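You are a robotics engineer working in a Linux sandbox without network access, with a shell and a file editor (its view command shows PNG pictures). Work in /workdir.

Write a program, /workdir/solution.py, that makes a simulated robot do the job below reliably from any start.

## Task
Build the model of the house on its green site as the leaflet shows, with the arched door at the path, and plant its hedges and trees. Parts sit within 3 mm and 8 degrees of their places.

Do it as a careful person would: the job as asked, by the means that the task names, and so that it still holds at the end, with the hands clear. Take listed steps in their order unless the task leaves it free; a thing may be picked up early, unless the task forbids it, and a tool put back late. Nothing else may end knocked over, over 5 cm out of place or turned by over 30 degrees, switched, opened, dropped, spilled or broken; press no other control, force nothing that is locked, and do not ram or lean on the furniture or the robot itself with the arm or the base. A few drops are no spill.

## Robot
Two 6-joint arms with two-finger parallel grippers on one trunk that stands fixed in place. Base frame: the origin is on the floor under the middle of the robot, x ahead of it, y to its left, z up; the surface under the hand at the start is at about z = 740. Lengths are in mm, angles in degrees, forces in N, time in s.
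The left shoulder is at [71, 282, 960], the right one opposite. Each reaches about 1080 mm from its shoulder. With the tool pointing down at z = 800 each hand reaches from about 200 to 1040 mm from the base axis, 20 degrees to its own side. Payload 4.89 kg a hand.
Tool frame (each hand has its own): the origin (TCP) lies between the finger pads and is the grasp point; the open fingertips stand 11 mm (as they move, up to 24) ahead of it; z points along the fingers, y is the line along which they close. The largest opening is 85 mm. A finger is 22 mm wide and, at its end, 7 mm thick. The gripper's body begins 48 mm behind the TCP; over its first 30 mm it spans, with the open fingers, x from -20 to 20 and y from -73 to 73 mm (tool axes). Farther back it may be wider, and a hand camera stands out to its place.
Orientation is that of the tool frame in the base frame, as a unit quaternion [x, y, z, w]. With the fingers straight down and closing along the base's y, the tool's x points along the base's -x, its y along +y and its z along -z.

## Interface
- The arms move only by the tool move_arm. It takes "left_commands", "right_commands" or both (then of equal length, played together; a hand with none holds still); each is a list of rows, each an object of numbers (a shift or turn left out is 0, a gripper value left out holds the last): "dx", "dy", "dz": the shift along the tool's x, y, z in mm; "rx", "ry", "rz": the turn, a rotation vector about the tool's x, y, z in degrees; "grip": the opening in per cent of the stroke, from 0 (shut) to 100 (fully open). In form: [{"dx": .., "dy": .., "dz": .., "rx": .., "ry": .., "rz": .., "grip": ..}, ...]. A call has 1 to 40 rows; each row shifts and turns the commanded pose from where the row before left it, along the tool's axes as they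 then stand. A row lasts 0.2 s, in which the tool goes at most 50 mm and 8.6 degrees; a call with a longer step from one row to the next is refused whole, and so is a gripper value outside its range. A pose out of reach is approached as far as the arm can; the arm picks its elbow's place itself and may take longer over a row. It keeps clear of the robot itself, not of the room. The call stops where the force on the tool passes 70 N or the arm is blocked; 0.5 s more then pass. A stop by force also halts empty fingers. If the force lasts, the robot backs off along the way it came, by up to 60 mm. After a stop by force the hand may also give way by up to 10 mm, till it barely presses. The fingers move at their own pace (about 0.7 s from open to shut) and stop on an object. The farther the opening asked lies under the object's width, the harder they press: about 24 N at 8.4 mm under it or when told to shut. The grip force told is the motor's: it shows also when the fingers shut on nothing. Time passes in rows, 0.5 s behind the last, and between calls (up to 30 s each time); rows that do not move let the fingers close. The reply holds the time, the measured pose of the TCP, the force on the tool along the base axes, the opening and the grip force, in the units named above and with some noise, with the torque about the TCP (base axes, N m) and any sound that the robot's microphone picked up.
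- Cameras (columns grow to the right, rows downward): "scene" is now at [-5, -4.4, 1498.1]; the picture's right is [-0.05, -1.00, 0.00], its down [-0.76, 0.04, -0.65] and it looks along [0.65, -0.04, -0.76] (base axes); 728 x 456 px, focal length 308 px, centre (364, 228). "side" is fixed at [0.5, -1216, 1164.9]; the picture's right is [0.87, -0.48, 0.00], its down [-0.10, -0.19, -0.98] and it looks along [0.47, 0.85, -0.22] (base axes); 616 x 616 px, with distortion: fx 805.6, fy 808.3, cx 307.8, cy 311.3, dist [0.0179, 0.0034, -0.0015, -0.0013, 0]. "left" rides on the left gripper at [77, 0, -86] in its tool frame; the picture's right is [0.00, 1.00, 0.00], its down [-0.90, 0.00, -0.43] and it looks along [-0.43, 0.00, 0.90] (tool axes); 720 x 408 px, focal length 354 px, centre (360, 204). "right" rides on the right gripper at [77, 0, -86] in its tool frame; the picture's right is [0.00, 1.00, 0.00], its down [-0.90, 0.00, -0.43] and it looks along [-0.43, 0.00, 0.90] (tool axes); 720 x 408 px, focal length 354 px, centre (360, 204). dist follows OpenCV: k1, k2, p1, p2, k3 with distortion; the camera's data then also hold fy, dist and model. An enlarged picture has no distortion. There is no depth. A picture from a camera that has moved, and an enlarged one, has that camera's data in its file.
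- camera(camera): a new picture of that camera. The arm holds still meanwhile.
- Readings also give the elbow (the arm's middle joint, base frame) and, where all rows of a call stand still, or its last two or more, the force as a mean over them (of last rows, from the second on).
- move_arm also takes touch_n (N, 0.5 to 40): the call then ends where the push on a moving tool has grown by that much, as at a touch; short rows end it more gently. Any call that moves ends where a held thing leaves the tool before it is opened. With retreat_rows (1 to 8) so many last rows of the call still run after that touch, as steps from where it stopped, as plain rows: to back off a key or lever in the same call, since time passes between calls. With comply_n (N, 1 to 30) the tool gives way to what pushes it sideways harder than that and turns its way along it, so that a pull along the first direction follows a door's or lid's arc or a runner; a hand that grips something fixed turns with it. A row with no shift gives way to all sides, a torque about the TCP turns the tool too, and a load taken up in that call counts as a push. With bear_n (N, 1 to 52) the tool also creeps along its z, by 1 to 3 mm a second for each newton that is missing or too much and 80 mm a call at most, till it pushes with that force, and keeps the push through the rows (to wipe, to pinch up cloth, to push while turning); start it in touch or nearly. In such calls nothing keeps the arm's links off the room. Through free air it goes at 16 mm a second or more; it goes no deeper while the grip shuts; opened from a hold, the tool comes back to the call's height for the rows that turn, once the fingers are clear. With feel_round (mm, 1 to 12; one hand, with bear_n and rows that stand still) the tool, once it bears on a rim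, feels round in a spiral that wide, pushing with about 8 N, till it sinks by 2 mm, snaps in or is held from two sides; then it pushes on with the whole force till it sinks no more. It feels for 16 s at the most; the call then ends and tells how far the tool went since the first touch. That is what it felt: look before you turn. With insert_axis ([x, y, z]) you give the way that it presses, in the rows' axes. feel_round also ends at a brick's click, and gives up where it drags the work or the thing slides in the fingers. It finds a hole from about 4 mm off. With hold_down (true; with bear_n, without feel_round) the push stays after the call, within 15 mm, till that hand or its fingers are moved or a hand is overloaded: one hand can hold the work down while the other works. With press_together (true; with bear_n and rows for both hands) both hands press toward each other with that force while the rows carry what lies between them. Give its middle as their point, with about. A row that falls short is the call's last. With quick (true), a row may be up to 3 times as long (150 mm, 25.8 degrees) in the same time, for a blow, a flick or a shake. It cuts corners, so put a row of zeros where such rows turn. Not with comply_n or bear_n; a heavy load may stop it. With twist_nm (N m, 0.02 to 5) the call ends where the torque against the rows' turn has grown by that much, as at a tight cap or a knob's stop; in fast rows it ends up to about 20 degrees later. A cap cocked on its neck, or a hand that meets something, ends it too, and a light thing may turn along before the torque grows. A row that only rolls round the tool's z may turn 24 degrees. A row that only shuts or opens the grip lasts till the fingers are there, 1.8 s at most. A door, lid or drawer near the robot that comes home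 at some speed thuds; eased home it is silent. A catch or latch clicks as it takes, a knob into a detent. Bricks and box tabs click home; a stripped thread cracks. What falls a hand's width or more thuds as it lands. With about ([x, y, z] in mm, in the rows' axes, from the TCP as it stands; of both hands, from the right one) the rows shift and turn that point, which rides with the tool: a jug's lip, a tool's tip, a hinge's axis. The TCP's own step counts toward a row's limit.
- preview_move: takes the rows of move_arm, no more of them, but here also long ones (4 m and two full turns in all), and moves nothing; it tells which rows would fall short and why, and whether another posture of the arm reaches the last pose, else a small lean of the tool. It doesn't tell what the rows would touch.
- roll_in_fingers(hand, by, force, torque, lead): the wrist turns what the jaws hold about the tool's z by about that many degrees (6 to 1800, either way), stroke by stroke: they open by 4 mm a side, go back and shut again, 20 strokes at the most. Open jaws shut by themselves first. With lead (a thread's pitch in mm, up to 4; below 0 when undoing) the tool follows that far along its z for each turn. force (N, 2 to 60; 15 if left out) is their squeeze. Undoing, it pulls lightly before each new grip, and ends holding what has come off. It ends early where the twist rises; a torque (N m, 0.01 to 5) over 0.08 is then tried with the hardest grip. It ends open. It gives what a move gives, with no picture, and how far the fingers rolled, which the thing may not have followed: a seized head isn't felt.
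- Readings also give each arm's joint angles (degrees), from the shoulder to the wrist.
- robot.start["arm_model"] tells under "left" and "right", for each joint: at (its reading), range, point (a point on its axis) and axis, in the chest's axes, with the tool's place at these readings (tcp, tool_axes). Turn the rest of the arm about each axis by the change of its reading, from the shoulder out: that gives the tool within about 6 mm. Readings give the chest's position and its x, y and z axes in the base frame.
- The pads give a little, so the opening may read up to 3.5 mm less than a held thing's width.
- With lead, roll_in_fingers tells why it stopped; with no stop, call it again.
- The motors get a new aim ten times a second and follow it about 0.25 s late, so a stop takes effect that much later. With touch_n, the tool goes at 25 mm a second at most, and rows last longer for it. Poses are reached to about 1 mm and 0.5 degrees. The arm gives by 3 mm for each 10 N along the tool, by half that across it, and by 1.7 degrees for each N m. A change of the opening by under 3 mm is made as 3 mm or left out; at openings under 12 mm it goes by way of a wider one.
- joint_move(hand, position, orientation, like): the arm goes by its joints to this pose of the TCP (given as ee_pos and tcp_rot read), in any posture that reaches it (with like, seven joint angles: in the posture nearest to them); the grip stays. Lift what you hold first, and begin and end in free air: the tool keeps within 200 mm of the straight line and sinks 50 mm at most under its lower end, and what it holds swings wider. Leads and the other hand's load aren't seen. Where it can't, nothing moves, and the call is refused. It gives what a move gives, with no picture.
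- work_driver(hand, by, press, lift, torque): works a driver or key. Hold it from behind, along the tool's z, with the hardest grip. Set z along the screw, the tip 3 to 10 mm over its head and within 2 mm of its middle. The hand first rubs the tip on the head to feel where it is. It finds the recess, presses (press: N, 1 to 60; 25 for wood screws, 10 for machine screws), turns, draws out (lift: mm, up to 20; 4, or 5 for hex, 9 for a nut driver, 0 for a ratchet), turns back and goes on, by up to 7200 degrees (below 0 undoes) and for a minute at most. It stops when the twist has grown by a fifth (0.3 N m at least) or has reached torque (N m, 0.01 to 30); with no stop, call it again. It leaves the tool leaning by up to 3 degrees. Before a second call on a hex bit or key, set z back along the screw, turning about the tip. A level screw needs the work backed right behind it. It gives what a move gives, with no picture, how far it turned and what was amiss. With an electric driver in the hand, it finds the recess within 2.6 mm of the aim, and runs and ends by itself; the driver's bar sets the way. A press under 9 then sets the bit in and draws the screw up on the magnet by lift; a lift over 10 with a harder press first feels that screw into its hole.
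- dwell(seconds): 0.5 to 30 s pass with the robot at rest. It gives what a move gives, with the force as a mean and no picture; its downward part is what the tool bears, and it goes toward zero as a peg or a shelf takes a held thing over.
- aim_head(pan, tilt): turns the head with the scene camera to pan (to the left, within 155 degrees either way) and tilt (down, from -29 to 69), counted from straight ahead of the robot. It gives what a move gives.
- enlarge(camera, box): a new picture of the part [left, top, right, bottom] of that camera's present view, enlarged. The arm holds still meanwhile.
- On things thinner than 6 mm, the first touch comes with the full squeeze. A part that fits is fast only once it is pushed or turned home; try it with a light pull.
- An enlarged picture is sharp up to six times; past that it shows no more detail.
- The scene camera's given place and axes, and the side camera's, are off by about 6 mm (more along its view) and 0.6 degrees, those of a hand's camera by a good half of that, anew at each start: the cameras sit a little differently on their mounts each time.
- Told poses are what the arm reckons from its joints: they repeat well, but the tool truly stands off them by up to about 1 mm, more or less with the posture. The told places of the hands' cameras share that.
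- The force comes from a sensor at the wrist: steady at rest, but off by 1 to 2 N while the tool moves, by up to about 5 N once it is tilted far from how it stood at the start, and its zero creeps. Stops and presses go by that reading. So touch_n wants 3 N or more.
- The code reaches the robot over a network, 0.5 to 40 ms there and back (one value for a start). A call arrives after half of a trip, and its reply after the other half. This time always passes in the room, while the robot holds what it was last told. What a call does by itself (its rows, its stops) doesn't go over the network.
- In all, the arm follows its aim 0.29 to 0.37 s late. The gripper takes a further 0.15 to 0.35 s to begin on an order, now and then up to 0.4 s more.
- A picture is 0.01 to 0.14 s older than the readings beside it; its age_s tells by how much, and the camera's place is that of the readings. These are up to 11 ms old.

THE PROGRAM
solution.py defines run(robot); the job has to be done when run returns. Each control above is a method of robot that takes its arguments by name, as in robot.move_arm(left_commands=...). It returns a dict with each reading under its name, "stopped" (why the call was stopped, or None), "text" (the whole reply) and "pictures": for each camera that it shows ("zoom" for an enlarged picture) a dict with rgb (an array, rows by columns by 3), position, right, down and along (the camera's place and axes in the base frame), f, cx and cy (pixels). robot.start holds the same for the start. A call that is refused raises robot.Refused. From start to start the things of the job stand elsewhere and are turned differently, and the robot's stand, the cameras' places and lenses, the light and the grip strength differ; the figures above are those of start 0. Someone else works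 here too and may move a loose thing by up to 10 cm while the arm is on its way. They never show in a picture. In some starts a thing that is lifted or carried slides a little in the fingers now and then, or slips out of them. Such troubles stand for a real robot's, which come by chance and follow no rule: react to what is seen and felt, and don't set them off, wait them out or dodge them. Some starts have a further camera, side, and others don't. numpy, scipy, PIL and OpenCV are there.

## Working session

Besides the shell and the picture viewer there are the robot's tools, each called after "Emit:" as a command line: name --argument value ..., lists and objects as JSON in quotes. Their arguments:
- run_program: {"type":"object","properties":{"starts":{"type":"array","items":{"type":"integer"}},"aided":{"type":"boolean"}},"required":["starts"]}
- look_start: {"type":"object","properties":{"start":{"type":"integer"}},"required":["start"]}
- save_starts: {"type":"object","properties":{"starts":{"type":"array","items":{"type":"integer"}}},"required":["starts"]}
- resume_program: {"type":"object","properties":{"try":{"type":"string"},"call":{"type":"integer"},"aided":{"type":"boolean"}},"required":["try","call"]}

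Start 0 reads:
clock: 0.0
left_ee_pos: [626.5, 331.3, 1009.7]
left_tcp_rot: [0.0, 1.0, 0.0, 0.0]
left_force: [0.0, 0.0, 0.0]
left_wrist_torque: [0.0, 0.0, 0.0]
left_gripper_width: 85.2
left_finger_force: 0.0
left_joint angles: [-4.6, 11.6, 0.0, 96.9, 108.5, 90.0, -4.6]
left_elbow: [146.1, 419.9, 1376.1]
right_ee_pos: [539.9, -151.2, 1036.7]
right_tcp_rot: [0.0, 1.0, 0.0, 0.0]
right_force: [0.0, 0.0, 0.0]
right_wrist_torque: [0.0, 0.0, 0.0]
right_gripper_width: 85.2
right_finger_force: 0.0
right_joint angles: [15.2, 7.4, 0.0, 97.8, 105.2, 90.0, 15.1]
right_elbow: [111.2, -399.2, 1381.2]
chest position: [0.2, -0.1, 960.1]
chest axes: [[1.0, 0.0, 0.0], [0.0, 1.0, 0.0], [0.0, 0.0, 1.0]]
head pan, tilt: [-3.1, 49.7]
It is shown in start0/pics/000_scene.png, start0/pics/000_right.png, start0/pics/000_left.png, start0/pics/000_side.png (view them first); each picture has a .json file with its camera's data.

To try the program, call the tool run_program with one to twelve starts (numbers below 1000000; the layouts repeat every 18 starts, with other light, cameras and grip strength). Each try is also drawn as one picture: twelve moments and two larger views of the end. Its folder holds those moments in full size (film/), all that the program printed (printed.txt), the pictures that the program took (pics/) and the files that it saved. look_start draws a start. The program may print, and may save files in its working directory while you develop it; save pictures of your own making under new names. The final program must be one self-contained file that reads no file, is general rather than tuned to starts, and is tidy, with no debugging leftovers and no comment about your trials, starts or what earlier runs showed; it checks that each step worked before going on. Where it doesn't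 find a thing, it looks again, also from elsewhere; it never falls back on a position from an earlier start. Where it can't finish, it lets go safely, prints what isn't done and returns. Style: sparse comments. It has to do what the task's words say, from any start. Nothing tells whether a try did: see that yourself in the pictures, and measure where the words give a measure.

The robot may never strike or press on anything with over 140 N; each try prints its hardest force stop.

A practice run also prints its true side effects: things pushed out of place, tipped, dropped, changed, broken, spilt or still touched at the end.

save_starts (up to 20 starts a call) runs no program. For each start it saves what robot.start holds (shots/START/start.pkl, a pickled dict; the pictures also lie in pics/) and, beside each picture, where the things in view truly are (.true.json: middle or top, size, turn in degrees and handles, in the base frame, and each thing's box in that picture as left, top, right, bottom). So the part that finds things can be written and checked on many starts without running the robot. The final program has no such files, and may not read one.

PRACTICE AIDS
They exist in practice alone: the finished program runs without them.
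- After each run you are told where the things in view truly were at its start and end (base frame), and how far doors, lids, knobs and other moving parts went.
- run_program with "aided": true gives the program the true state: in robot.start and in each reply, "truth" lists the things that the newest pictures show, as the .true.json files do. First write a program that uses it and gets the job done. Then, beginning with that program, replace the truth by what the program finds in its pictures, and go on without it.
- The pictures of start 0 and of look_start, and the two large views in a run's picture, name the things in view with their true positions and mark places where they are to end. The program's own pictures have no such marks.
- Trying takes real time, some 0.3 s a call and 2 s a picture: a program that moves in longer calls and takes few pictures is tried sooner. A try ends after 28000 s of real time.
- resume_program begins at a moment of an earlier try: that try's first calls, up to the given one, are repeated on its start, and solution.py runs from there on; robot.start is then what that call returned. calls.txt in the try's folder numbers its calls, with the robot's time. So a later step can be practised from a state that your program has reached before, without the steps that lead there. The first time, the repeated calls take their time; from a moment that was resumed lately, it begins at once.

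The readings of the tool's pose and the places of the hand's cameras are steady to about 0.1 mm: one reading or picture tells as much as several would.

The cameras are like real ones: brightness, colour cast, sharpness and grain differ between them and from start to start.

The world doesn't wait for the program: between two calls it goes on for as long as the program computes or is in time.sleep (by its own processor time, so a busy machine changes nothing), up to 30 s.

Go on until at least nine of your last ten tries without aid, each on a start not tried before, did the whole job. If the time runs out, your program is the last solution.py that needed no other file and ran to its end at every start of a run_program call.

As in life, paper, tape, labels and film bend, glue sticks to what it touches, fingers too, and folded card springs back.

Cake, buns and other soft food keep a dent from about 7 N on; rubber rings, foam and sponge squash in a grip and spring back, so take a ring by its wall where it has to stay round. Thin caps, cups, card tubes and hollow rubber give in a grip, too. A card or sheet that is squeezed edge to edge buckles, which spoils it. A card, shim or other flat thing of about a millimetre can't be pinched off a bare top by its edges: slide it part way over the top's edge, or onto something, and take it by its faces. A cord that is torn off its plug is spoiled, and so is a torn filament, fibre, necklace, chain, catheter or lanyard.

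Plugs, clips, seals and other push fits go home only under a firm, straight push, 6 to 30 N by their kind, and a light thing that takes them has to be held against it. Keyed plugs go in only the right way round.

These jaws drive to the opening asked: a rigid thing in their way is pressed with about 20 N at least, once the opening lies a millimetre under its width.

```bash
cd /workdir; ls -laR . | head -60; nproc; free -g; python3 -c "import cv2, scipy, numpy; print(cv2.__version__, scipy.__version__, numpy.__version__)"; python3 --version
```

```text
.:
total 16
drwxr-xr-x  4 agent agent 4096 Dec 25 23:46 .
drwxr-xr-x 22 root  root  4096 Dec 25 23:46 ..
drwxr-xr-x  2 agent agent 4096 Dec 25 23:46 pics
drwxr-xr-x  3 agent agent 4096 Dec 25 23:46 start0

./pics:
total 8
drwxr-xr-x 2 agent agent 4096 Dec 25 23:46 .
drwxr-xr-x 4 agent agent 4096 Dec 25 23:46 ..

./start0:
total 12
drwxr-xr-x 3 agent agent 4096 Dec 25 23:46 .
drwxr-xr-x 4 agent agent 4096 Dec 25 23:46 ..
drwxr-xr-x 2 agent agent 4096 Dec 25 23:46 pics

./start0/pics:
total 1840
drwxr-xr-x 2 agent agent   4096 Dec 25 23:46 .
drwxr-xr-x 3 agent agent   4096 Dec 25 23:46 ..
-rw-r--r-- 1 agent agent    193 Jan  1  1970 000_left.json
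-rw-r--r-- 1 agent agent 469590 Jan  1  1970 000_left.png
-rw-r--r-- 1 agent agent    193 Jan  1  1970 000_right.json
-rw-r--r-- 1 agent agent 370072 Jan  1  1970 000_right.png
-rw-r--r-- 1 agent agent    195 Jan  1  1970 000_scene.json
-rw-r--r-- 1 agent agent 451745 Jan  1  1970 000_scene.png
-rw-r--r-- 1 agent agent    273 Jan  1  1970 000_side.json
-rw-r--r-- 1 agent agent 560749 Jan  1  1970 000_side.png
2
               total        used        free      shared  buff/cache   available
Mem:               3           0           3           0           0           3
Swap:              0           0           0
4.12.0 1.16.1 2.3.5
Python 3.13.15
```

View /workdir/start0/pics/000_scene.png

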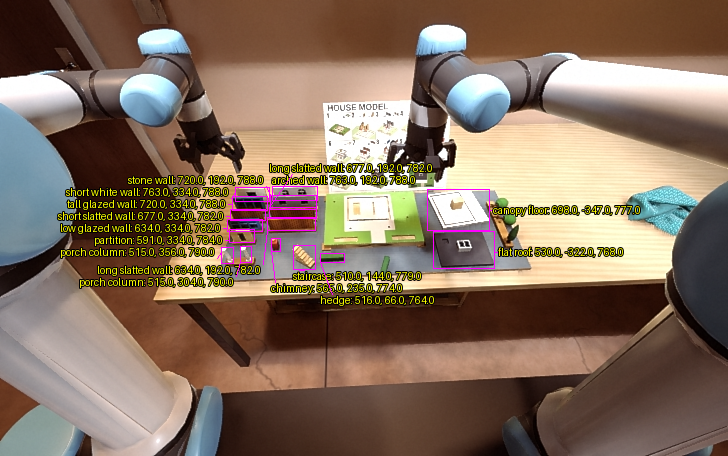

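View /workdir/start0/pics/000_right.png

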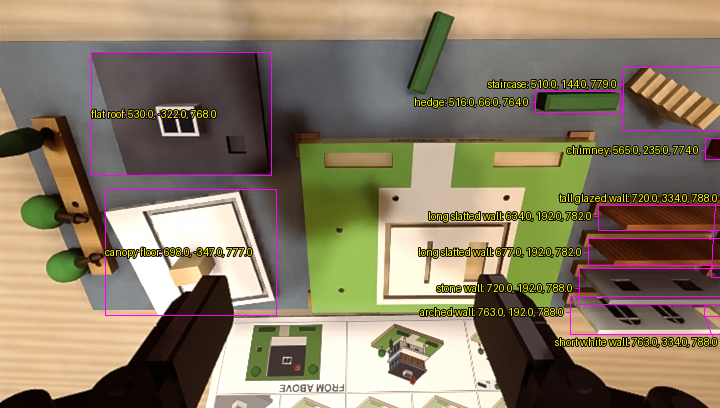

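View /workdir/start0/pics/000_left.png

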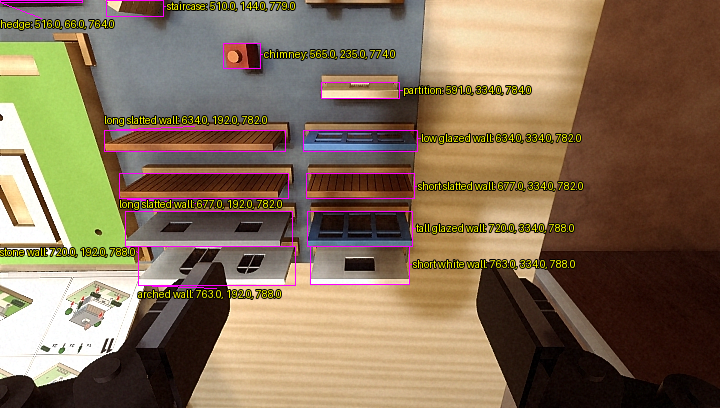

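View /workdir/start0/pics/000_side.png

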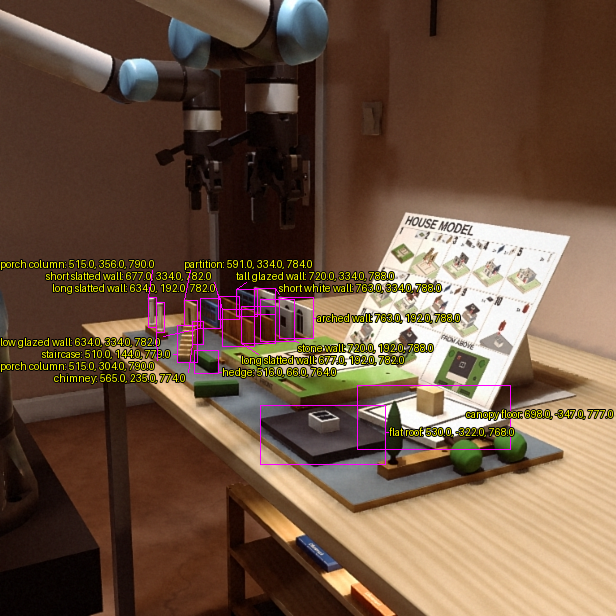

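Emit:
save_starts --starts '[0,1,2,3,4,5,6,7,8,9,10,11,12,13,14,15,16,17]'

```text
shots/0: start.pkl, pics/000_scene.true.json, pics/000_right.true.json, pics/000_left.true.json, pics/000_side.true.json
shots/1: start.pkl, pics/000_scene.true.json, pics/000_right.true.json, pics/000_left.true.json, pics/000_side.true.json
shots/2: start.pkl, pics/000_scene.true.json, pics/000_right.true.json, pics/000_left.true.json, pics/000_side.true.json
shots/3: start.pkl, pics/000_scene.true.json, pics/000_right.true.json, pics/000_left.true.json, pics/000_side.true.json
shots/4: start.pkl, pics/000_scene.true.json, pics/000_right.true.json, pics/000_left.true.json, pics/000_side.true.json
shots/5: start.pkl, pics/000_scene.true.json, pics/000_right.true.json, pics/000_left.true.json, pics/000_side.true.json
shots/6: start.pkl, pics/000_scene.true.json, pics/000_right.true.json, pics/000_left.true.json, pics/000_side.true.json
shots/7: start.pkl, pics/000_scene.true.json, pics/000_right.true.json, pics/000_left.true.json, pics/000_side.true.json
shots/8: start.pkl, pics/000_scene.true.json, pics/000_right.true.json, pics/000_left.true.json, pics/000_side.true.json
shots/9: start.pkl, pics/000_scene.true.json, pics/000_right.true.json, pics/000_left.true.json, pics/000_side.true.json
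shots/10: start.pkl, pics/000_scene.true.json, pics/000_right.true.json, pics/000_left.true.json, pics/000_side.true.json
shots/11: start.pkl, pics/000_scene.true.json, pics/000_right.true.json, pics/000_left.true.json, pics/000_side.true.json
shots/12: start.pkl, pics/000_scene.true.json, pics/000_right.true.json, pics/000_left.true.json, pics/000_side.true.json
shots/13: start.pkl, pics/000_scene.true.json, pics/000_right.true.json, pics/000_left.true.json, pics/000_side.true.json
shots/14: start.pkl, pics/000_scene.true.json, pics/000_right.true.json, pics/000_left.true.json, pics/000_side.true.json
shots/15: start.pkl, pics/000_scene.true.json, pics/000_right.true.json, pics/000_left.true.json, pics/000_side.true.json
shots/16: start.pkl, pics/000_scene.true.json, pics/000_right.true.json, pics/000_left.true.json, pics/000_side.true.json
shots/17: start.pkl, pics/000_scene.true.json, pics/000_right.true.json, pics/000_left.true.json, pics/000_side.true.json
```

```bash
cd /workdir; cat start0/pics/*.json; echo; ls -R shots | head -40
```

```text
{"position": [549.6, 330.7, 1095.9], "right": [-0.0007, 1.0, 0.0003], "down": [0.9027, 0.0005, 0.4303], "along": [0.4303, 0.0005, -0.9027], "f": 354.1, "cx": 360.0, "cy": 204.0, "age_s": 0.043}{"position": [463.3, -151.9, 1122.3], "right": [-0.001, 1.0, 0.0002], "down": [0.9025, 0.0008, 0.4308], "along": [0.4308, 0.0007, -0.9025], "f": 354.1, "cx": 360.0, "cy": 204.0, "age_s": 0.035}{"position": [-5.0, -4.4, 1498.1], "right": [-0.0542, -0.9985, 0.0], "down": [-0.7612, 0.0413, -0.6472], "along": [0.6462, -0.0351, -0.7624], "f": 307.6, "cx": 364.0, "cy": 228.0, "age_s": 0.024}{"position": [0.5, -1216.0, 1164.9], "right": [0.8745, -0.485, 0.0], "down": [-0.1045, -0.1885, -0.9765], "along": [0.4736, 0.854, -0.2155], "f": 805.6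, "cx": 307.8, "cy": 311.3, "fy": 808.3, "dist": [0.0179, 0.0034, -0.0015, -0.0013, 0], "model": "radial", "age_s": 0.044}
shots:
0
1
10
11
12
13
14
15
16
17
2
3
4
5
6
7
8
9

shots/0:
pics
start.pkl

shots/0/pics:
000_left.json
000_left.png
000_left.true.json
000_right.json
000_right.png
000_right.true.json
000_scene.json
000_scene.png
000_scene.true.json
000_side.json
000_side.png
000_side.true.json

shots/1:
pics
```

```bash
cd /workdir; python3 -c "
import json,pickle
for c in ['scene','right','left','side']:
    d=json.load(open(f'shots/0/pics/000_{c}.true.json'))
    print(c, type(d))
    if isinstance(d,dict):
        for k,v in d.items():
            print(k, v if not isinstance(v,list) else '')
            if isinstance(v,list):
                for x in v: print('   ',x)
    else:
        for x in d: print('   ',x)
    if c=='right': break
s=pickle.load(open('shots/0/start.pkl','rb'))
for k,v in s.items():
    if k=='pictures': print(k,{a:list(b.keys()) for a,b in v.items()})
    else: print(k,v)
"
```

```text
scene <class 'dict'>
time_s 0.0
things 
    {'name': 'arched wall', 'centre': [763.0, 192.0, 788.0], 'size': [140.0, 6.0, 66.0], 'yaw': -90.0, 'tilt': 0, 'foot_top_z': [755.0, 821.0], 'box': [272, 186, 317, 200]}
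    {'name': 'stone wall', 'centre': [720.0, 192.0, 788.0], 'size': [140.0, 6.0, 66.0], 'yaw': -90.0, 'tilt': 0, 'foot_top_z': [755.0, 821.0], 'box': [270, 195, 316, 209]}
    {'name': 'long slatted wall', 'centre': [677.0, 192.0, 782.0], 'size': [140.0, 6.0, 54.0], 'yaw': -90.0, 'tilt': 0, 'foot_top_z': [755.0, 809.0], 'box': [269, 207, 316, 218]}
    {'name': 'long slatted wall', 'centre': [634.0, 192.0, 782.0], 'size': [140.0, 6.0, 54.0], 'yaw': -90.0, 'tilt': 0, 'foot_top_z': [755.0, 809.0], 'box': [267, 217, 315, 230]}
    {'name': 'short white wall', 'centre': [763.0, 334.0, 788.0], 'size': [95.0, 6.0, 66.0], 'yaw': -90.0, 'tilt': 0, 'foot_top_z': [755.0, 821.0], 'box': [235, 187, 269, 201]}
    {'name': 'tall glazed wall', 'centre': [720.0, 334.0, 788.0], 'size': [95.0, 6.0, 66.0], 'yaw': -90.0, 'tilt': 0, 'foot_top_z': [755.0, 821.0], 'box': [232, 196, 267, 210]}
    {'name': 'short slatted wall', 'centre': [677.0, 334.0, 782.0], 'size': [95.0, 6.0, 54.0], 'yaw': -90.0, 'tilt': 0, 'foot_top_z': [755.0, 809.0], 'box': [230, 209, 265, 220]}
    {'name': 'low glazed wall', 'centre': [634.0, 334.0, 782.0], 'size': [95.0, 6.0, 54.0], 'yaw': -90.0, 'tilt': 0, 'foot_top_z': [755.0, 809.0], 'box': [227, 219, 262, 231]}
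    {'name': 'partition', 'centre': [591.0, 334.0, 784.0], 'size': [60.0, 6.0, 58.0], 'yaw': -90.0, 'tilt': 0, 'foot_top_z': [755.0, 813.0], 'box': [229, 229, 254, 242]}
    {'name': 'staircase', 'centre': [510.0, 144.0, 779.0], 'size': [22.0, 56.0, 55.0], 'yaw': -34.0, 'tilt': 0, 'foot_top_z': [752.0, 807.0], 'box': [293, 245, 315, 269]}
    {'name': 'porch column', 'centre': [515.0, 356.0, 790.0], 'size': [14.0, 14.0, 69.0], 'yaw': -90.0, 'tilt': 0, 'foot_top_z': [756.0, 825.0], 'box': [221, 247, 233, 263]}
    {'name': 'porch column', 'centre': [515.0, 304.0, 790.0], 'size': [14.0, 14.0, 69.0], 'yaw': -90.0, 'tilt': 0, 'foot_top_z': [756.0, 825.0], 'box': [240, 246, 251, 262]}
    {'name': 'canopy floor', 'centre': [698.0, -347.0, 777.0], 'size': [152.0, 156.0, 51.0], 'yaw': 9.0, 'tilt': 0, 'foot_top_z': [752.0, 803.0], 'box': [427, 189, 489, 230]}
    {'name': 'flat roof', 'centre': [530.0, -322.0, 768.0], 'size': [152.0, 120.0, 33.0], 'yaw': -90.0, 'tilt': 0, 'foot_top_z': [752.0, 785.0], 'box': [433, 231, 494, 268]}
    {'name': 'chimney', 'centre': [565.0, 235.0, 774.0], 'size': [18.0, 18.0, 44.0], 'yaw': -90.0, 'tilt': 0, 'foot_top_z': [752.0, 796.0], 'box': [271, 238, 280, 251]}
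    {'name': 'hedge', 'centre': [516.0, 66.0, 764.0], 'size': [70.0, 16.0, 24.0], 'yaw': -89.0, 'tilt': 0, 'foot_top_z': [752.0, 776.0], 'box': [320, 253, 344, 262]}
right <class 'dict'>
time_s 0.0
things 
    {'name': 'arched wall', 'centre': [763.0, 192.0, 788.0], 'size': [140.0, 6.0, 66.0], 'yaw': -90.0, 'tilt': 0, 'foot_top_z': [755.0, 821.0], 'box': [570, 296, 720, 334]}
    {'name': 'stone wall', 'centre': [720.0, 192.0, 788.0], 'size': [140.0, 6.0, 66.0], 'yaw': -90.0, 'tilt': 0, 'foot_top_z': [755.0, 821.0], 'box': [579, 268, 720, 304]}
    {'name': 'long slatted wall', 'centre': [677.0, 192.0, 782.0], 'size': [140.0, 6.0, 54.0], 'yaw': -90.0, 'tilt': 0, 'foot_top_z': [755.0, 809.0], 'box': [588, 238, 720, 265]}
    {'name': 'long slatted wall', 'centre': [634.0, 192.0, 782.0], 'size': [140.0, 6.0, 54.0], 'yaw': -90.0, 'tilt': 0, 'foot_top_z': [755.0, 809.0], 'box': [598, 205, 720, 230]}
    {'name': 'short white wall', 'centre': [763.0, 334.0, 788.0], 'size': [95.0, 6.0, 66.0], 'yaw': -90.0, 'tilt': 0, 'foot_top_z': [755.0, 821.0], 'box': [704, 304, 720, 316]}
    {'name': 'tall glazed wall', 'centre': [720.0, 334.0, 788.0], 'size': [95.0, 6.0, 66.0], 'yaw': -90.0, 'tilt': 0, 'foot_top_z': [755.0, 821.0], 'box': [711, 268, 720, 277]}
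    {'name': 'short slatted wall', 'centre': [677.0, 334.0, 782.0], 'size': [95.0, 6.0, 54.0], 'yaw': -90.0, 'tilt': 0, 'foot_top_z': [755.0, 809.0]}
    {'name': 'low glazed wall', 'centre': [634.0, 334.0, 782.0], 'size': [95.0, 6.0, 54.0], 'yaw': -90.0, 'tilt': 0, 'foot_top_z': [755.0, 809.0]}
    {'name': 'partition', 'centre': [591.0, 334.0, 784.0], 'size': [60.0, 6.0, 58.0], 'yaw': -90.0, 'tilt': 0, 'foot_top_z': [755.0, 813.0]}
    {'name': 'staircase', 'centre': [510.0, 144.0, 779.0], 'size': [22.0, 56.0, 55.0], 'yaw': -34.0, 'tilt': 0, 'foot_top_z': [752.0, 807.0], 'box': [623, 67, 720, 130]}
    {'name': 'porch column', 'centre': [515.0, 356.0, 790.0], 'size': [14.0, 14.0, 69.0], 'yaw': -90.0, 'tilt': 0, 'foot_top_z': [756.0, 825.0]}
    {'name': 'porch column', 'centre': [515.0, 304.0, 790.0], 'size': [14.0, 14.0, 69.0], 'yaw': -90.0, 'tilt': 0, 'foot_top_z': [756.0, 825.0]}
    {'name': 'canopy floor', 'centre': [698.0, -347.0, 777.0], 'size': [152.0, 156.0, 51.0], 'yaw': 9.0, 'tilt': 0, 'foot_top_z': [752.0, 803.0], 'box': [105, 189, 276, 315]}
    {'name': 'flat roof', 'centre': [530.0, -322.0, 768.0], 'size': [152.0, 120.0, 33.0], 'yaw': -90.0, 'tilt': 0, 'foot_top_z': [752.0, 785.0], 'box': [91, 52, 271, 175]}
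    {'name': 'chimney', 'centre': [565.0, 235.0, 774.0], 'size': [18.0, 18.0, 44.0], 'yaw': -90.0, 'tilt': 0, 'foot_top_z': [752.0, 796.0], 'box': [705, 138, 720, 159]}
    {'name': 'hedge', 'centre': [516.0, 66.0, 764.0], 'size': [70.0, 16.0, 24.0], 'yaw': -89.0, 'tilt': 0, 'foot_top_z': [752.0, 776.0], 'box': [535, 91, 620, 112]}
stopped None
text clock: 0.0
left_ee_pos: [626.5, 331.3, 1009.7]
left_tcp_rot: [0.0, 1.0, 0.0, 0.0]
left_force: [0.0, 0.0, 0.0]
left_wrist_torque: [0.0, 0.0, 0.0]
left_gripper_width: 85.2
left_finger_force: 0.0
left_joint angles: [-4.6, 11.6, 0.0, 96.9, 108.5, 90.0, -4.6]
left_elbow: [146.1, 419.9, 1376.1]
right_ee_pos: [539.9, -151.2, 1036.7]
right_tcp_rot: [0.0, 1.0, 0.0, 0.0]
right_force: [0.0, 0.0, 0.0]
right_wrist_torque: [0.0, 0.0, 0.0]
right_gripper_width: 85.2
right_finger_force: 0.0
right_joint angles: [15.2, 7.4, 0.0, 97.8, 105.2, 90.0, 15.1]
right_elbow: [111.2, -399.2, 1381.2]
chest position: [0.2, -0.1, 960.1]
chest axes: [[1.0, 0.0, 0.0], [0.0, 1.0, 0.0], [0.0, 0.0, 1.0]]
head pan, tilt: [-3.1, 49.7]
clock 0.0
left_ee_pos [626.5, 331.3, 1009.7]
left_tcp_rot [0.0, 1.0, 0.0, 0.0]
left_force [0.0, 0.0, 0.0]
left_wrist_torque [0.0, 0.0, 0.0]
left_gripper_width 85.2
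left_finger_force 0.0
left_joint angles [-4.6, 11.6, 0.0, 96.9, 108.5, 90.0, -4.6]
left_elbow [146.1, 419.9, 1376.1]
right_ee_pos [539.9, -151.2, 1036.7]
right_tcp_rot [0.0, 1.0, 0.0, 0.0]
right_force [0.0, 0.0, 0.0]
right_wrist_torque [0.0, 0.0, 0.0]
right_gripper_width 85.2
right_finger_force 0.0
right_joint angles [15.2, 7.4, 0.0, 97.8, 105.2, 90.0, 15.1]
right_elbow [111.2, -399.2, 1381.2]
chest position [0.2, -0.1, 960.1]
chest axes [[1.0, 0.0, 0.0], [0.0, 1.0, 0.0], [0.0, 0.0, 1.0]]
head pan, tilt [-3.1, 49.7]
pictures {'scene': ['position', 'right', 'down', 'along', 'f', 'cx', 'cy', 'age_s', 'rgb'], 'right': ['position', 'right', 'down', 'along', 'f', 'cx', 'cy', 'age_s', 'rgb'], 'left': ['position', 'right', 'down', 'along', 'f', 'cx', 'cy', 'age_s', 'rgb'], 'side': ['position', 'right', 'down', 'along', 'f', 'cx', 'cy', 'fy', 'dist', 'model', 'age_s', 'rgb']}
arm_model {'left': {'at': [-4.63, 11.64, 0.0, 96.88, 108.52, 89.98, -4.62], 'range': [[-170.0, 170.0], [-95.0, 112.0], [0.0, 0.0], [2.0, 164.0], [-66.0, 273.0], [-170.0, 170.0], [-175.0, 175.0]], 'point': [[60.0, 420.0, 0.0], [71.1, 282.4, 0.0], [71.1, 282.4, 0.0], [146.0, 419.9, 416.3], [516.5, 449.9, 291.8], [526.8, 323.3, 291.8], [626.5, 331.4, 191.8]], 'axis': [[0.0, 0.0, -1.0], [-0.0807, 0.9967, 0.0], [0.0, 0.0, 0.0], [-0.0807, 0.9967, 0.0], [0.0807, -0.9967, 0.0], [0.9967, 0.0807, 0.0], [0.0, 0.0003, 1.0]], 'slides': [False, False, False, False, False, False, False], 'tcp': [626.5, 331.4, 49.7], 'tool_axes': [[-1.0, -0.0001, 0.0], [-0.0001, 1.0, -0.0003], [0.0, -0.0003, -1.0]]}, 'right': {'at': [15.17, 7.44, 0.0, 97.76, 105.24, 90.01, 15.15], 'range': [[-170.0, 170.0], [-95.0, 112.0], [0.0, 0.0], [2.0, 164.0], [-66.0, 273.0], [-170.0, 170.0], [-175.0, 175.0]], 'point': [[60.0, -420.0, 0.0], [23.9, -286.8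, 0.0], [23.9, -286.8, 0.0], [111.3, -398.8, 421.4], [476.4, -299.9, 318.6], [443.2, -177.3, 318.6], [539.8, -151.1, 218.7]], 'axis': [[0.0, 0.0, 1.0], [-0.2616, 0.9652, 0.0], [0.0, 0.0, 0.0], [-0.2616, 0.9652, 0.0], [0.2616, -0.9652, 0.0], [-0.9652, -0.2616, -0.0007], [0.0007, 0.0, -1.0]], 'slides': [False, False, False, False, False, False, False], 'tcp': [539.9, -151.1, 76.7], 'tool_axes': [[-1.0, -0.0003, -0.0007], [-0.0003, 1.0, 0.0], [0.0007, 0.0, -1.0]]}}
```

```bash
cd /workdir; mkdir -p v; python3 -c "
import cv2,numpy as np
ims=[]
for i in range(18):
    im=cv2.imread(f'shots/{i}/pics/000_scene.png')
    print(i,im.shape,end='; ')
    h,w=im.shape[:2]
    im=cv2.resize(im,(640,400))
    cv2.putText(im,str(i),(10,30),0,1,(0,255,255),2)
    ims.append(im)
for k in range(2):
    cv2.imwrite(f'v/all{k}.png',np.vstack([np.hstack(ims[9*k+3*r:9*k+3*r+3]) for r in range(3)]))
"
```

```text
0 (456, 728, 3); 1 (456, 728, 3); 2 (456, 728, 3); 3 (456, 728, 3); 4 (456, 728, 3); 5 (456, 728, 3); 6 (456, 728, 3); 7 (456, 728, 3); 8 (456, 728, 3); 9 (456, 728, 3); 10 (456, 728, 3); 11 (456, 728, 3); 12 (456, 728, 3); 13 (456, 728, 3); 14 (456, 728, 3); 15 (456, 728, 3); 16 (456, 728, 3); 17 (456, 728, 3); 
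```

View /workdir/v/all0.png

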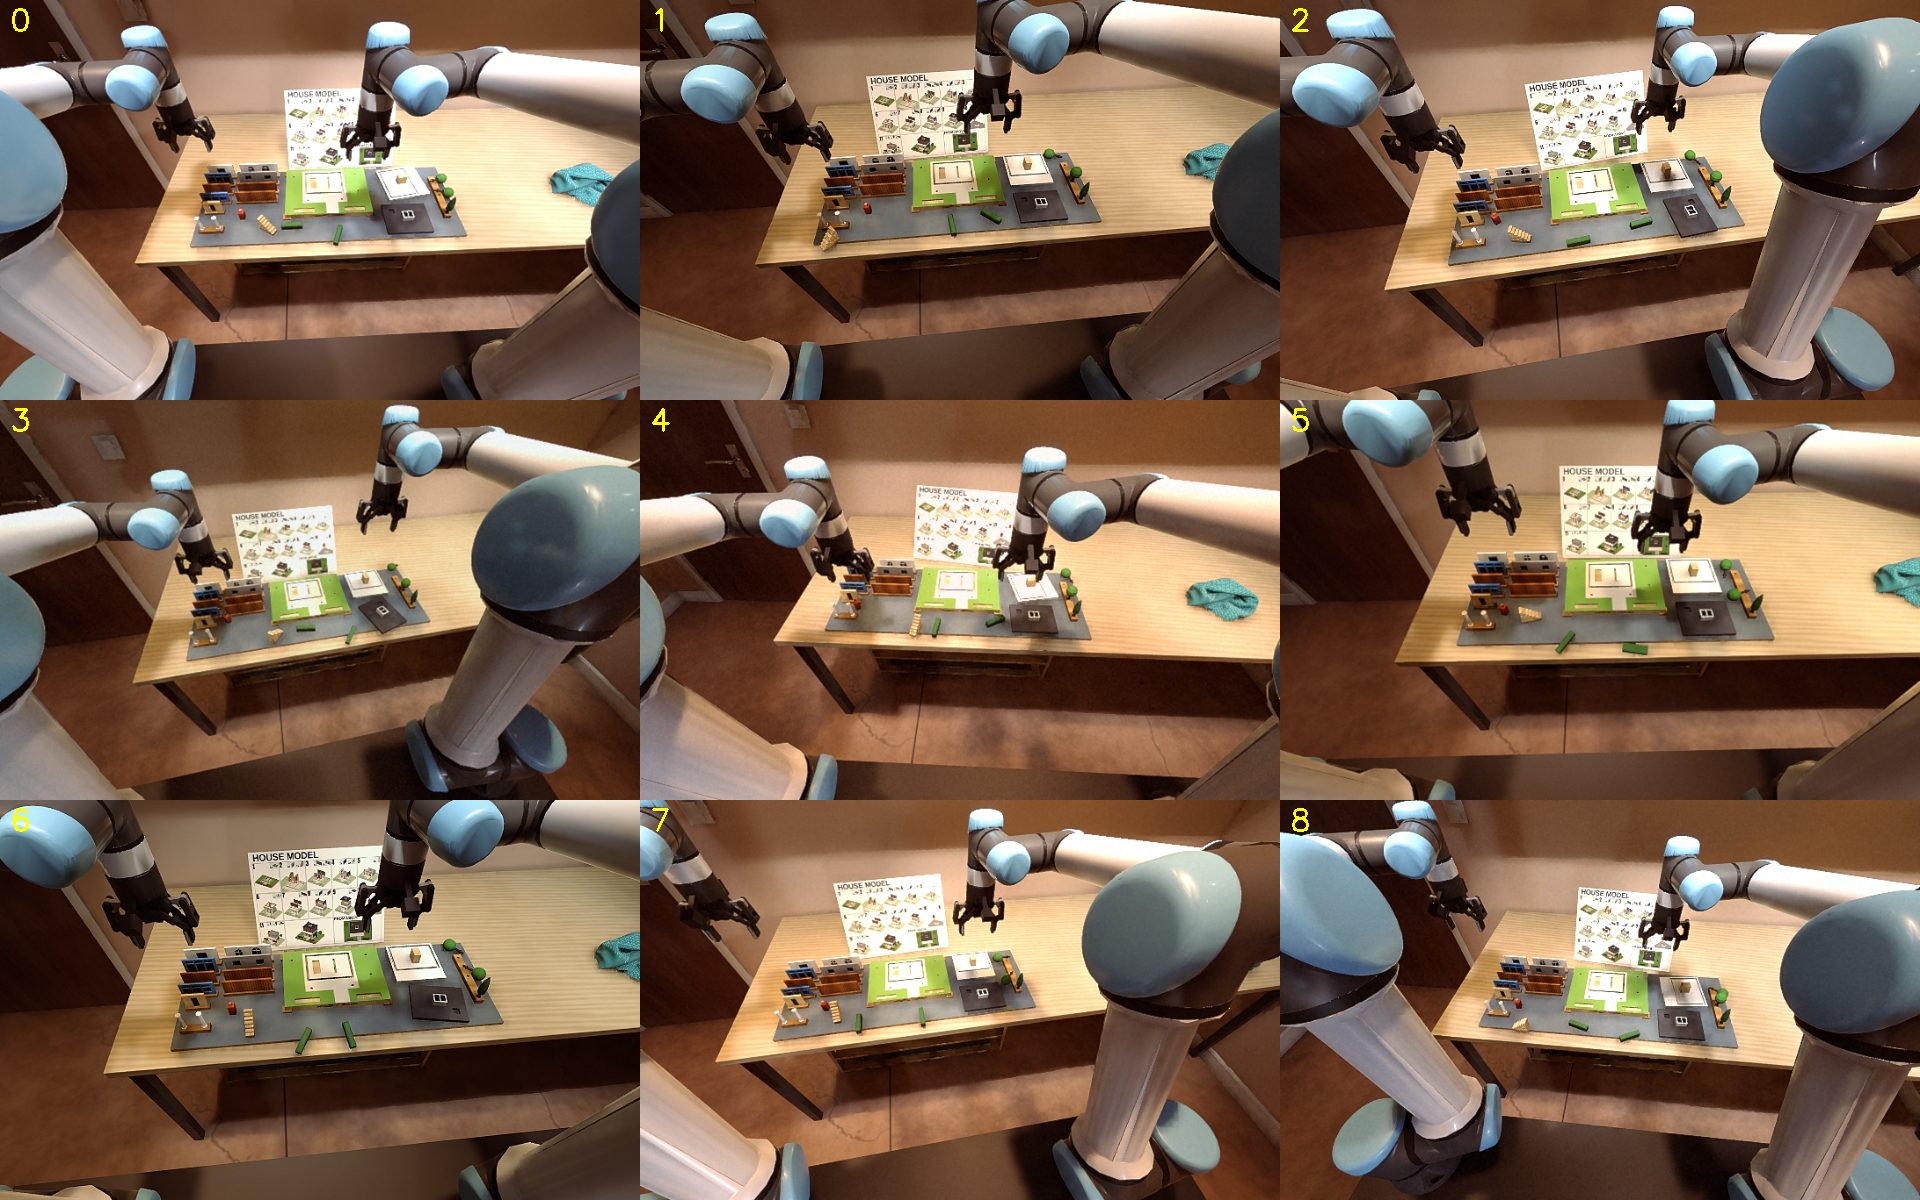

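View /workdir/v/all1.png

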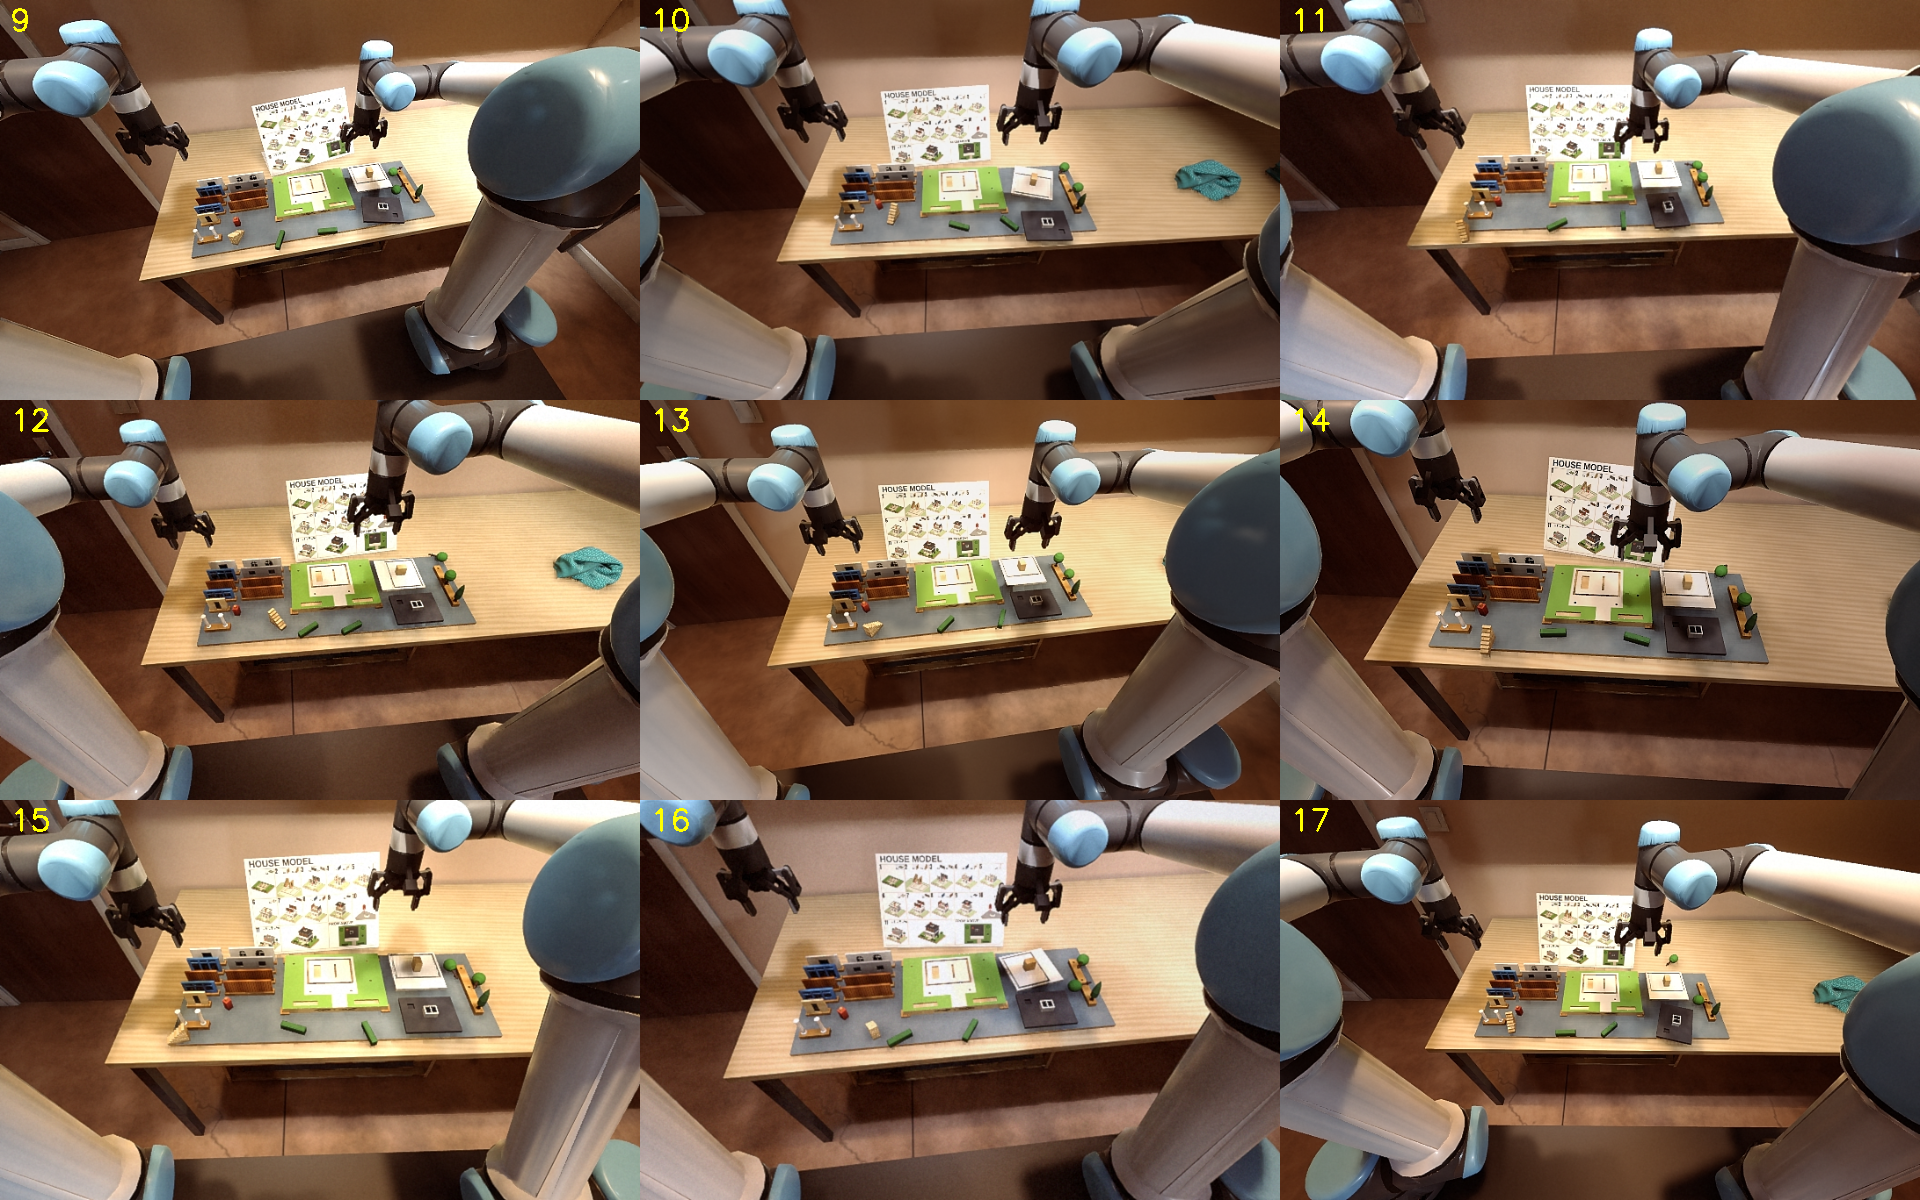

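```bash
cd /workdir; python3 -c "
import json,pickle,glob
for i in range(18):
    seen={}
    for f in glob.glob(f'shots/{i}/pics/*.true.json'):
        d=json.load(open(f))
        for t in d['things']:
            seen[(t['name'],tuple(t['centre']))]=t
        ks=[k for k in d if k not in('things','time_s')]
        if ks: print(ks)
    print('---',i,len(seen))
    for k,t in sorted(seen.items()):
        if i<2 or t['name'] not in ('stone wall','long slatted wall','tall glazed wall','short slatted wall','low glazed wall','short white wall'):
            print('  ',t['name'],[int(x) for x in t['centre']],t['size'] if i<1 else '',t['yaw'],t['tilt'] or '',{k:v for k,v in t.items() if k not in('name','centre','size','yaw','tilt','box','foot_top_z')} or '', end=';')
    print()
"
```

```text
--- 0 16
   arched wall [763, 192, 788] [140.0, 6.0, 66.0] -90.0  ;   canopy floor [698, -347, 777] [152.0, 156.0, 51.0] 9.0  ;   chimney [565, 235, 774] [18.0, 18.0, 44.0] -90.0  ;   flat roof [530, -322, 768] [152.0, 120.0, 33.0] -90.0  ;   hedge [516, 66, 764] [70.0, 16.0, 24.0] -89.0  ;   long slatted wall [634, 192, 782] [140.0, 6.0, 54.0] -90.0  ;   long slatted wall [677, 192, 782] [140.0, 6.0, 54.0] -90.0  ;   low glazed wall [634, 334, 782] [95.0, 6.0, 54.0] -90.0  ;   partition [591, 334, 784] [60.0, 6.0, 58.0] -90.0  ;   porch column [515, 304, 790] [14.0, 14.0, 69.0] -90.0  ;   porch column [515, 356, 790] [14.0, 14.0, 69.0] -90.0  ;   short slatted wall [677, 334, 782] [95.0, 6.0, 54.0] -90.0  ;   short white wall [763, 334, 788] [95.0, 6.0, 66.0] -90.0  ;   staircase [510, 144, 779] [22.0, 56.0, 55.0] -34.0  ;   stone wall [720, 192, 788] [140.0, 6.0, 66.0] -90.0  ;   tall glazed wall [720, 334, 788] [95.0, 6.0, 66.0] -90.0  ;
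--- 1 16
   arched wall [763, 192, 788]  -90.0  ;   canopy floor [703, -322, 777]  -90.0  ;   chimney [565, 235, 774]  -90.0  ;   flat roof [530, -322, 768]  -90.0  ;   hedge [481, -30, 764]  6.0  ;   long slatted wall [634, 192, 782]  -90.0  ;   long slatted wall [677, 192, 782]  -90.0  ;   low glazed wall [634, 334, 782]  -90.0  ;   partition [591, 334, 784]  -90.0  ;   porch column [515, 304, 790]  -90.0  ;   porch column [515, 356, 790]  -90.0  ;   short slatted wall [677, 334, 782]  -90.0  ;   short white wall [763, 334, 788]  -90.0  ;   staircase [456, 336, 779]  -136.0  ;   stone wall [720, 192, 788]  -90.0  ;   tall glazed wall [720, 334, 788]  -90.0  ;
--- 2 16
   arched wall [763, 142, 788]  -90.0  ;   canopy floor [703, -372, 777]  -90.0  ;   chimney [587, 211, 774]  40.0  ;   flat roof [518, -392, 768]  -176.0  ;   hedge [471, -31, 764]  95.0  ;   partition [591, 284, 784]  -90.0  ;   porch column [515, 254, 790]  -90.0  ;   porch column [515, 306, 790]  -90.0  ;   staircase [511, 135, 779]  -13.0  ;
--- 3 16
   arched wall [813, 142, 788]  -90.0  ;   canopy floor [753, -372, 777]  -90.0  ;   chimney [652, 206, 774]  -52.0  ;   flat roof [571, -380, 768]  -161.0  ;   hedge [557, -77, 764]  81.0  ;   partition [641, 284, 784]  -90.0  ;   porch column [565, 254, 790]  -90.0  ;   porch column [565, 306, 790]  -90.0  ;   staircase [545, 32, 779]  51.0  ;
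--- 4 16
   arched wall [863, 292, 788]  -90.0  ;   canopy floor [796, -241, 777]  12.0  ;   chimney [660, 402, 774]  128.0  ;   flat roof [630, -222, 768]  -90.0  ;   hedge [575, 108, 764]  -7.0  ;   partition [691, 434, 784]  -90.0  ;   porch column [615, 404, 790]  -90.0  ;   porch column [615, 456, 790]  -90.0  ;   staircase [568, 176, 779]  -107.0  ;
--- 5 16
   arched wall [763, 192, 788]  -90.0  ;   canopy floor [703, -322, 777]  -90.0  ;   chimney [566, 270, 774]  -109.0  ;   flat roof [530, -322, 768]  -90.0  ;   hedge [455, 83, 763]  -39.0 22 ;   partition [591, 334, 784]  -90.0  ;   porch column [515, 304, 790]  -90.0  ;   porch column [515, 356, 790]  -90.0  ;   staircase [542, 187, 779]  14.0  ;
--- 6 16
   arched wall [763, 142, 788]  -90.0  ;   canopy floor [703, -372, 777]  -90.0  ;   chimney [565, 185, 774]  -90.0  ;   flat roof [536, -393, 768]  80.0  ;   hedge [449, -6, 761]  150.0 17 ;   partition [591, 284, 784]  -90.0  ;   porch column [515, 254, 790]  -90.0  ;   porch column [515, 306, 790]  -90.0  ;   staircase [504, 134, 779]  -90.0  ;
--- 7 16
   arched wall [863, 292, 788]  -90.0  ;   canopy floor [803, -222, 777]  -90.0  ;   chimney [665, 335, 774]  -90.0  ;   flat roof [630, -222, 768]  -90.0  ;   hedge [575, 216, 764]  1.0  ;   partition [691, 434, 784]  -90.0  ;   porch column [615, 404, 790]  -90.0  ;   porch column [615, 456, 790]  -90.0  ;   staircase [622, 292, 779]  -84.0  ;
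--- 8 16
   arched wall [763, 292, 788]  -90.0  ;   canopy floor [687, -246, 777]  -174.0  ;   chimney [557, 367, 774]  -85.0  ;   flat roof [530, -222, 768]  -90.0  ;   hedge [488, 133, 764]  -108.0  ;   partition [591, 434, 784]  -90.0  ;   porch column [515, 404, 790]  -90.0  ;   porch column [515, 456, 790]  -90.0  ;   staircase [462, 331, 779]  176.0  ;
--- 9 16
   arched wall [763, 142, 788]  -90.0  ;   canopy floor [703, -372, 777]  -90.0  ;   chimney [565, 185, 774]  -90.0  ;   flat roof [519, -362, 768]  77.0  ;   hedge [462, 37, 764]  -21.0  ;   partition [591, 284, 784]  -90.0  ;   porch column [515, 254, 790]  -90.0  ;   porch column [515, 306, 790]  -90.0  ;   staircase [505, 183, 779]  65.0  ;
--- 10 16
   arched wall [763, 192, 788]  -90.0  ;   canopy floor [686, -337, 777]  73.0  ;   chimney [603, 245, 774]  124.0  ;   flat roof [482, -333, 768]  87.0  ;   hedge [497, -37, 764]  -111.0  ;   partition [591, 334, 784]  -90.0  ;   porch column [515, 304, 790]  -90.0  ;   porch column [515, 356, 790]  -90.0  ;   staircase [550, 190, 779]  -111.0  ;
--- 11 16
   arched wall [863, 242, 788]  -90.0  ;   canopy floor [803, -272, 777]  -90.0  ;   chimney [667, 326, 774]  -86.0  ;   flat roof [615, -269, 768]  -177.0  ;   hedge [562, 111, 764]  -60.0  ;   partition [691, 384, 784]  -90.0  ;   porch column [615, 354, 790]  -90.0  ;   porch column [615, 406, 790]  -90.0  ;   staircase [539, 413, 774]  -81.0 17 ;
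--- 12 16
   arched wall [763, 142, 788]  -90.0  ;   canopy floor [692, -358, 777]  180.0  ;   chimney [570, 223, 774]  -10.0  ;   flat roof [530, -372, 768]  -90.0  ;   hedge [477, -8, 764]  123.0  ;   partition [591, 284, 784]  -90.0  ;   porch column [515, 254, 790]  -90.0  ;   porch column [515, 306, 790]  -90.0  ;   staircase [514, 88, 779]  -47.0  ;
--- 13 16
   arched wall [813, 142, 788]  -90.0  ;   canopy floor [753, -372, 777]  -90.0  ;   chimney [633, 215, 774]  -50.0  ;   flat roof [580, -372, 768]  -90.0  ;   hedge [529, -50, 764]  134.0  ;   partition [641, 284, 784]  -90.0  ;   porch column [565, 254, 790]  -90.0  ;   porch column [565, 306, 790]  -90.0  ;   staircase [543, 181, 779]  54.0  ;
--- 14 16
   arched wall [763, 292, 788]  -90.0  ;   canopy floor [703, -222, 777]  -90.0  ;   chimney [577, 370, 774]  162.0  ;   flat roof [530, -222, 768]  -90.0  ;   hedge [513, 159, 764]  95.0  ;   partition [591, 434, 784]  -90.0  ;   porch column [515, 404, 790]  -90.0  ;   porch column [515, 456, 790]  -90.0  ;   staircase [468, 328, 779]  -94.0  ;
--- 15 16
   arched wall [763, 192, 788]  -90.0  ;   canopy floor [703, -322, 777]  -90.0  ;   chimney [580, 247, 774]  50.0  ;   flat roof [530, -322, 768]  -90.0  ;   hedge [496, 58, 764]  -111.0  ;   partition [591, 334, 784]  -90.0  ;   porch column [515, 304, 790]  -90.0  ;   porch column [515, 356, 790]  -90.0  ;   staircase [473, 364, 779]  -166.0  ;
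--- 16 16
   arched wall [763, 192, 788]  -90.0  ;   canopy floor [694, -317, 777]  11.0  ;   chimney [568, 258, 774]  139.0  ;   flat roof [530, -322, 768]  -90.0  ;   hedge [473, 98, 764]  -62.0  ;   partition [591, 334, 784]  -90.0  ;   porch column [515, 304, 790]  -90.0  ;   porch column [515, 356, 790]  -90.0  ;   staircase [509, 173, 779]  115.0  ;
--- 17 16
   arched wall [763, 242, 788]  -90.0  ;   canopy floor [703, -272, 777]  -90.0  ;   chimney [558, 298, 774]  76.0  ;   flat roof [516, -275, 768]  -15.0  ;   hedge [468, 117, 764]  92.0  ;   partition [591, 384, 784]  -90.0  ;   porch column [515, 354, 790]  -90.0  ;   porch column [515, 406, 790]  -90.0  ;   staircase [498, 313, 779]  -78.0  ;
```

Emit:
look_start --start 1

```text
clock: 0.0
left_ee_pos: [532.1, 312.2, 1026.8]
left_tcp_rot: [0.0, 1.0, 0.0, 0.0]
left_force: [0.0, 0.0, 0.0]
left_wrist_torque: [0.0, 0.0, 0.0]
left_gripper_width: 85.3
left_finger_force: 0.1
left_joint angles: [-3.2, -1.2, 0.0, 108.5, 107.2, 90.0, -3.2]
left_elbow: [51.1, 412.0, 1384.9]
right_ee_pos: [546.0, -126.4, 1069.7]
right_tcp_rot: [0.0, 1.0, 0.0, 0.0]
right_force: [0.0, 0.0, 0.0]
right_wrist_torque: [0.0, 0.0, 0.0]
right_gripper_width: 85.3
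right_finger_force: 0.0
right_joint angles: [17.5, 8.9, 0.0, 91.1, 100.0, 90.0, 17.5]
right_elbow: [121.1, -394.0, 1380.1]
chest position: [-0.2, -0.0, 960.0]
chest axes: [[1.0, 0.0, 0.0], [0.0, 1.0, 0.0], [0.0, 0.0, 1.0]]
head pan, tilt: [-5.5, 50.6]
pictures: runs/002_start1/pics/000_scene.png, runs/002_start1/pics/000_right.png, runs/002_start1/pics/000_left.png, runs/002_start1/pics/000_side.png
```

View /workdir/runs/002_start1/pics/000_scene.png

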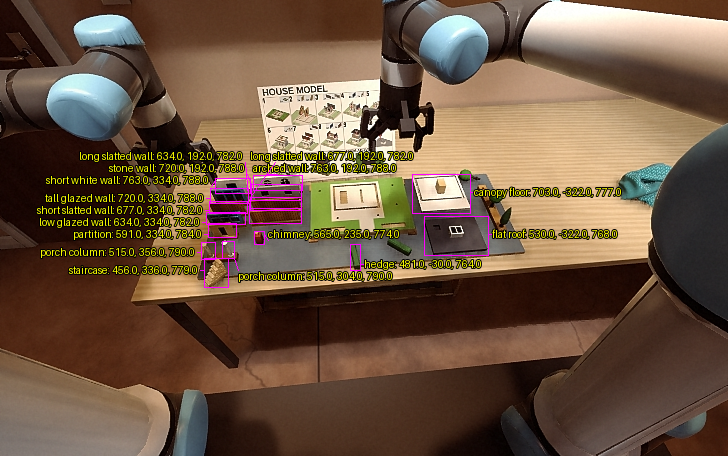

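```bash
cd /workdir; cat > solution.py <<'EOF'
import numpy as np, cv2, json, pickle
from scipy.spatial.transform import Rotation as Rot

def save(name, pic):
    cv2.imwrite(name + '.png', pic['rgb'][:, :, ::-1])
    json.dump({k: (np.asarray(v).tolist()) for k, v in pic.items() if k != 'rgb'}, open(name + '.json', 'w'))

def down(yaw, tilt=0):
    return (Rot.from_euler('z', yaw, degrees=True) * Rot.from_euler('y', tilt, degrees=True) * Rot.from_quat([0, 1, 0, 0]))

class H:
    def __init__(s, robot):
        s.r = robot; s.last = robot.start
    def go(s, hand, p, R):
        p0 = np.array(s.last[hand + '_ee_pos']); R0 = Rot.from_quat(s.last[hand + '_tcp_rot'])
        d = np.array(p) - p0; rv = (R0.inv() * R).as_rotvec(degrees=True)
        n = int(max(np.linalg.norm(d) / 45, np.linalg.norm(rv) / 8)) + 1
        rows = []
        for i in range(n):
            Ri = R0 * Rot.from_rotvec(rv * i / n, degrees=True)
            t = Ri.inv().apply(d / n)
            rows.append(dict(dx=t[0], dy=t[1], dz=t[2], rx=rv[0] / n, ry=rv[1] / n, rz=rv[2] / n))
        s.last = s.r.move_arm(**{hand + '_commands': rows})
        print(s.last['text']); print(list(s.last['pictures']))
        return s.last

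def run(robot):
    h = H(robot)
    h.go('right', [500, -450, 1050], down(0))
    r = robot.camera(camera='scene'); save('scene', r['pictures']['scene'])
    print(r['text'])
    r = robot.enlarge(camera='scene', box=[250, 70, 410, 180]); save('leaf', r['pictures']['zoom'])
    print(r['text'], {k: v for k, v in r['pictures']['zoom'].items() if k != 'rgb'}, r['pictures']['zoom']['rgb'].shape)
    h.go('right', [700, -80, 1050], down(0, -30))
    r = robot.camera(camera='right'); save('r1', r['pictures']['right'])
    print(r.get('truth'))
EOF
```

```text
(no output)
```

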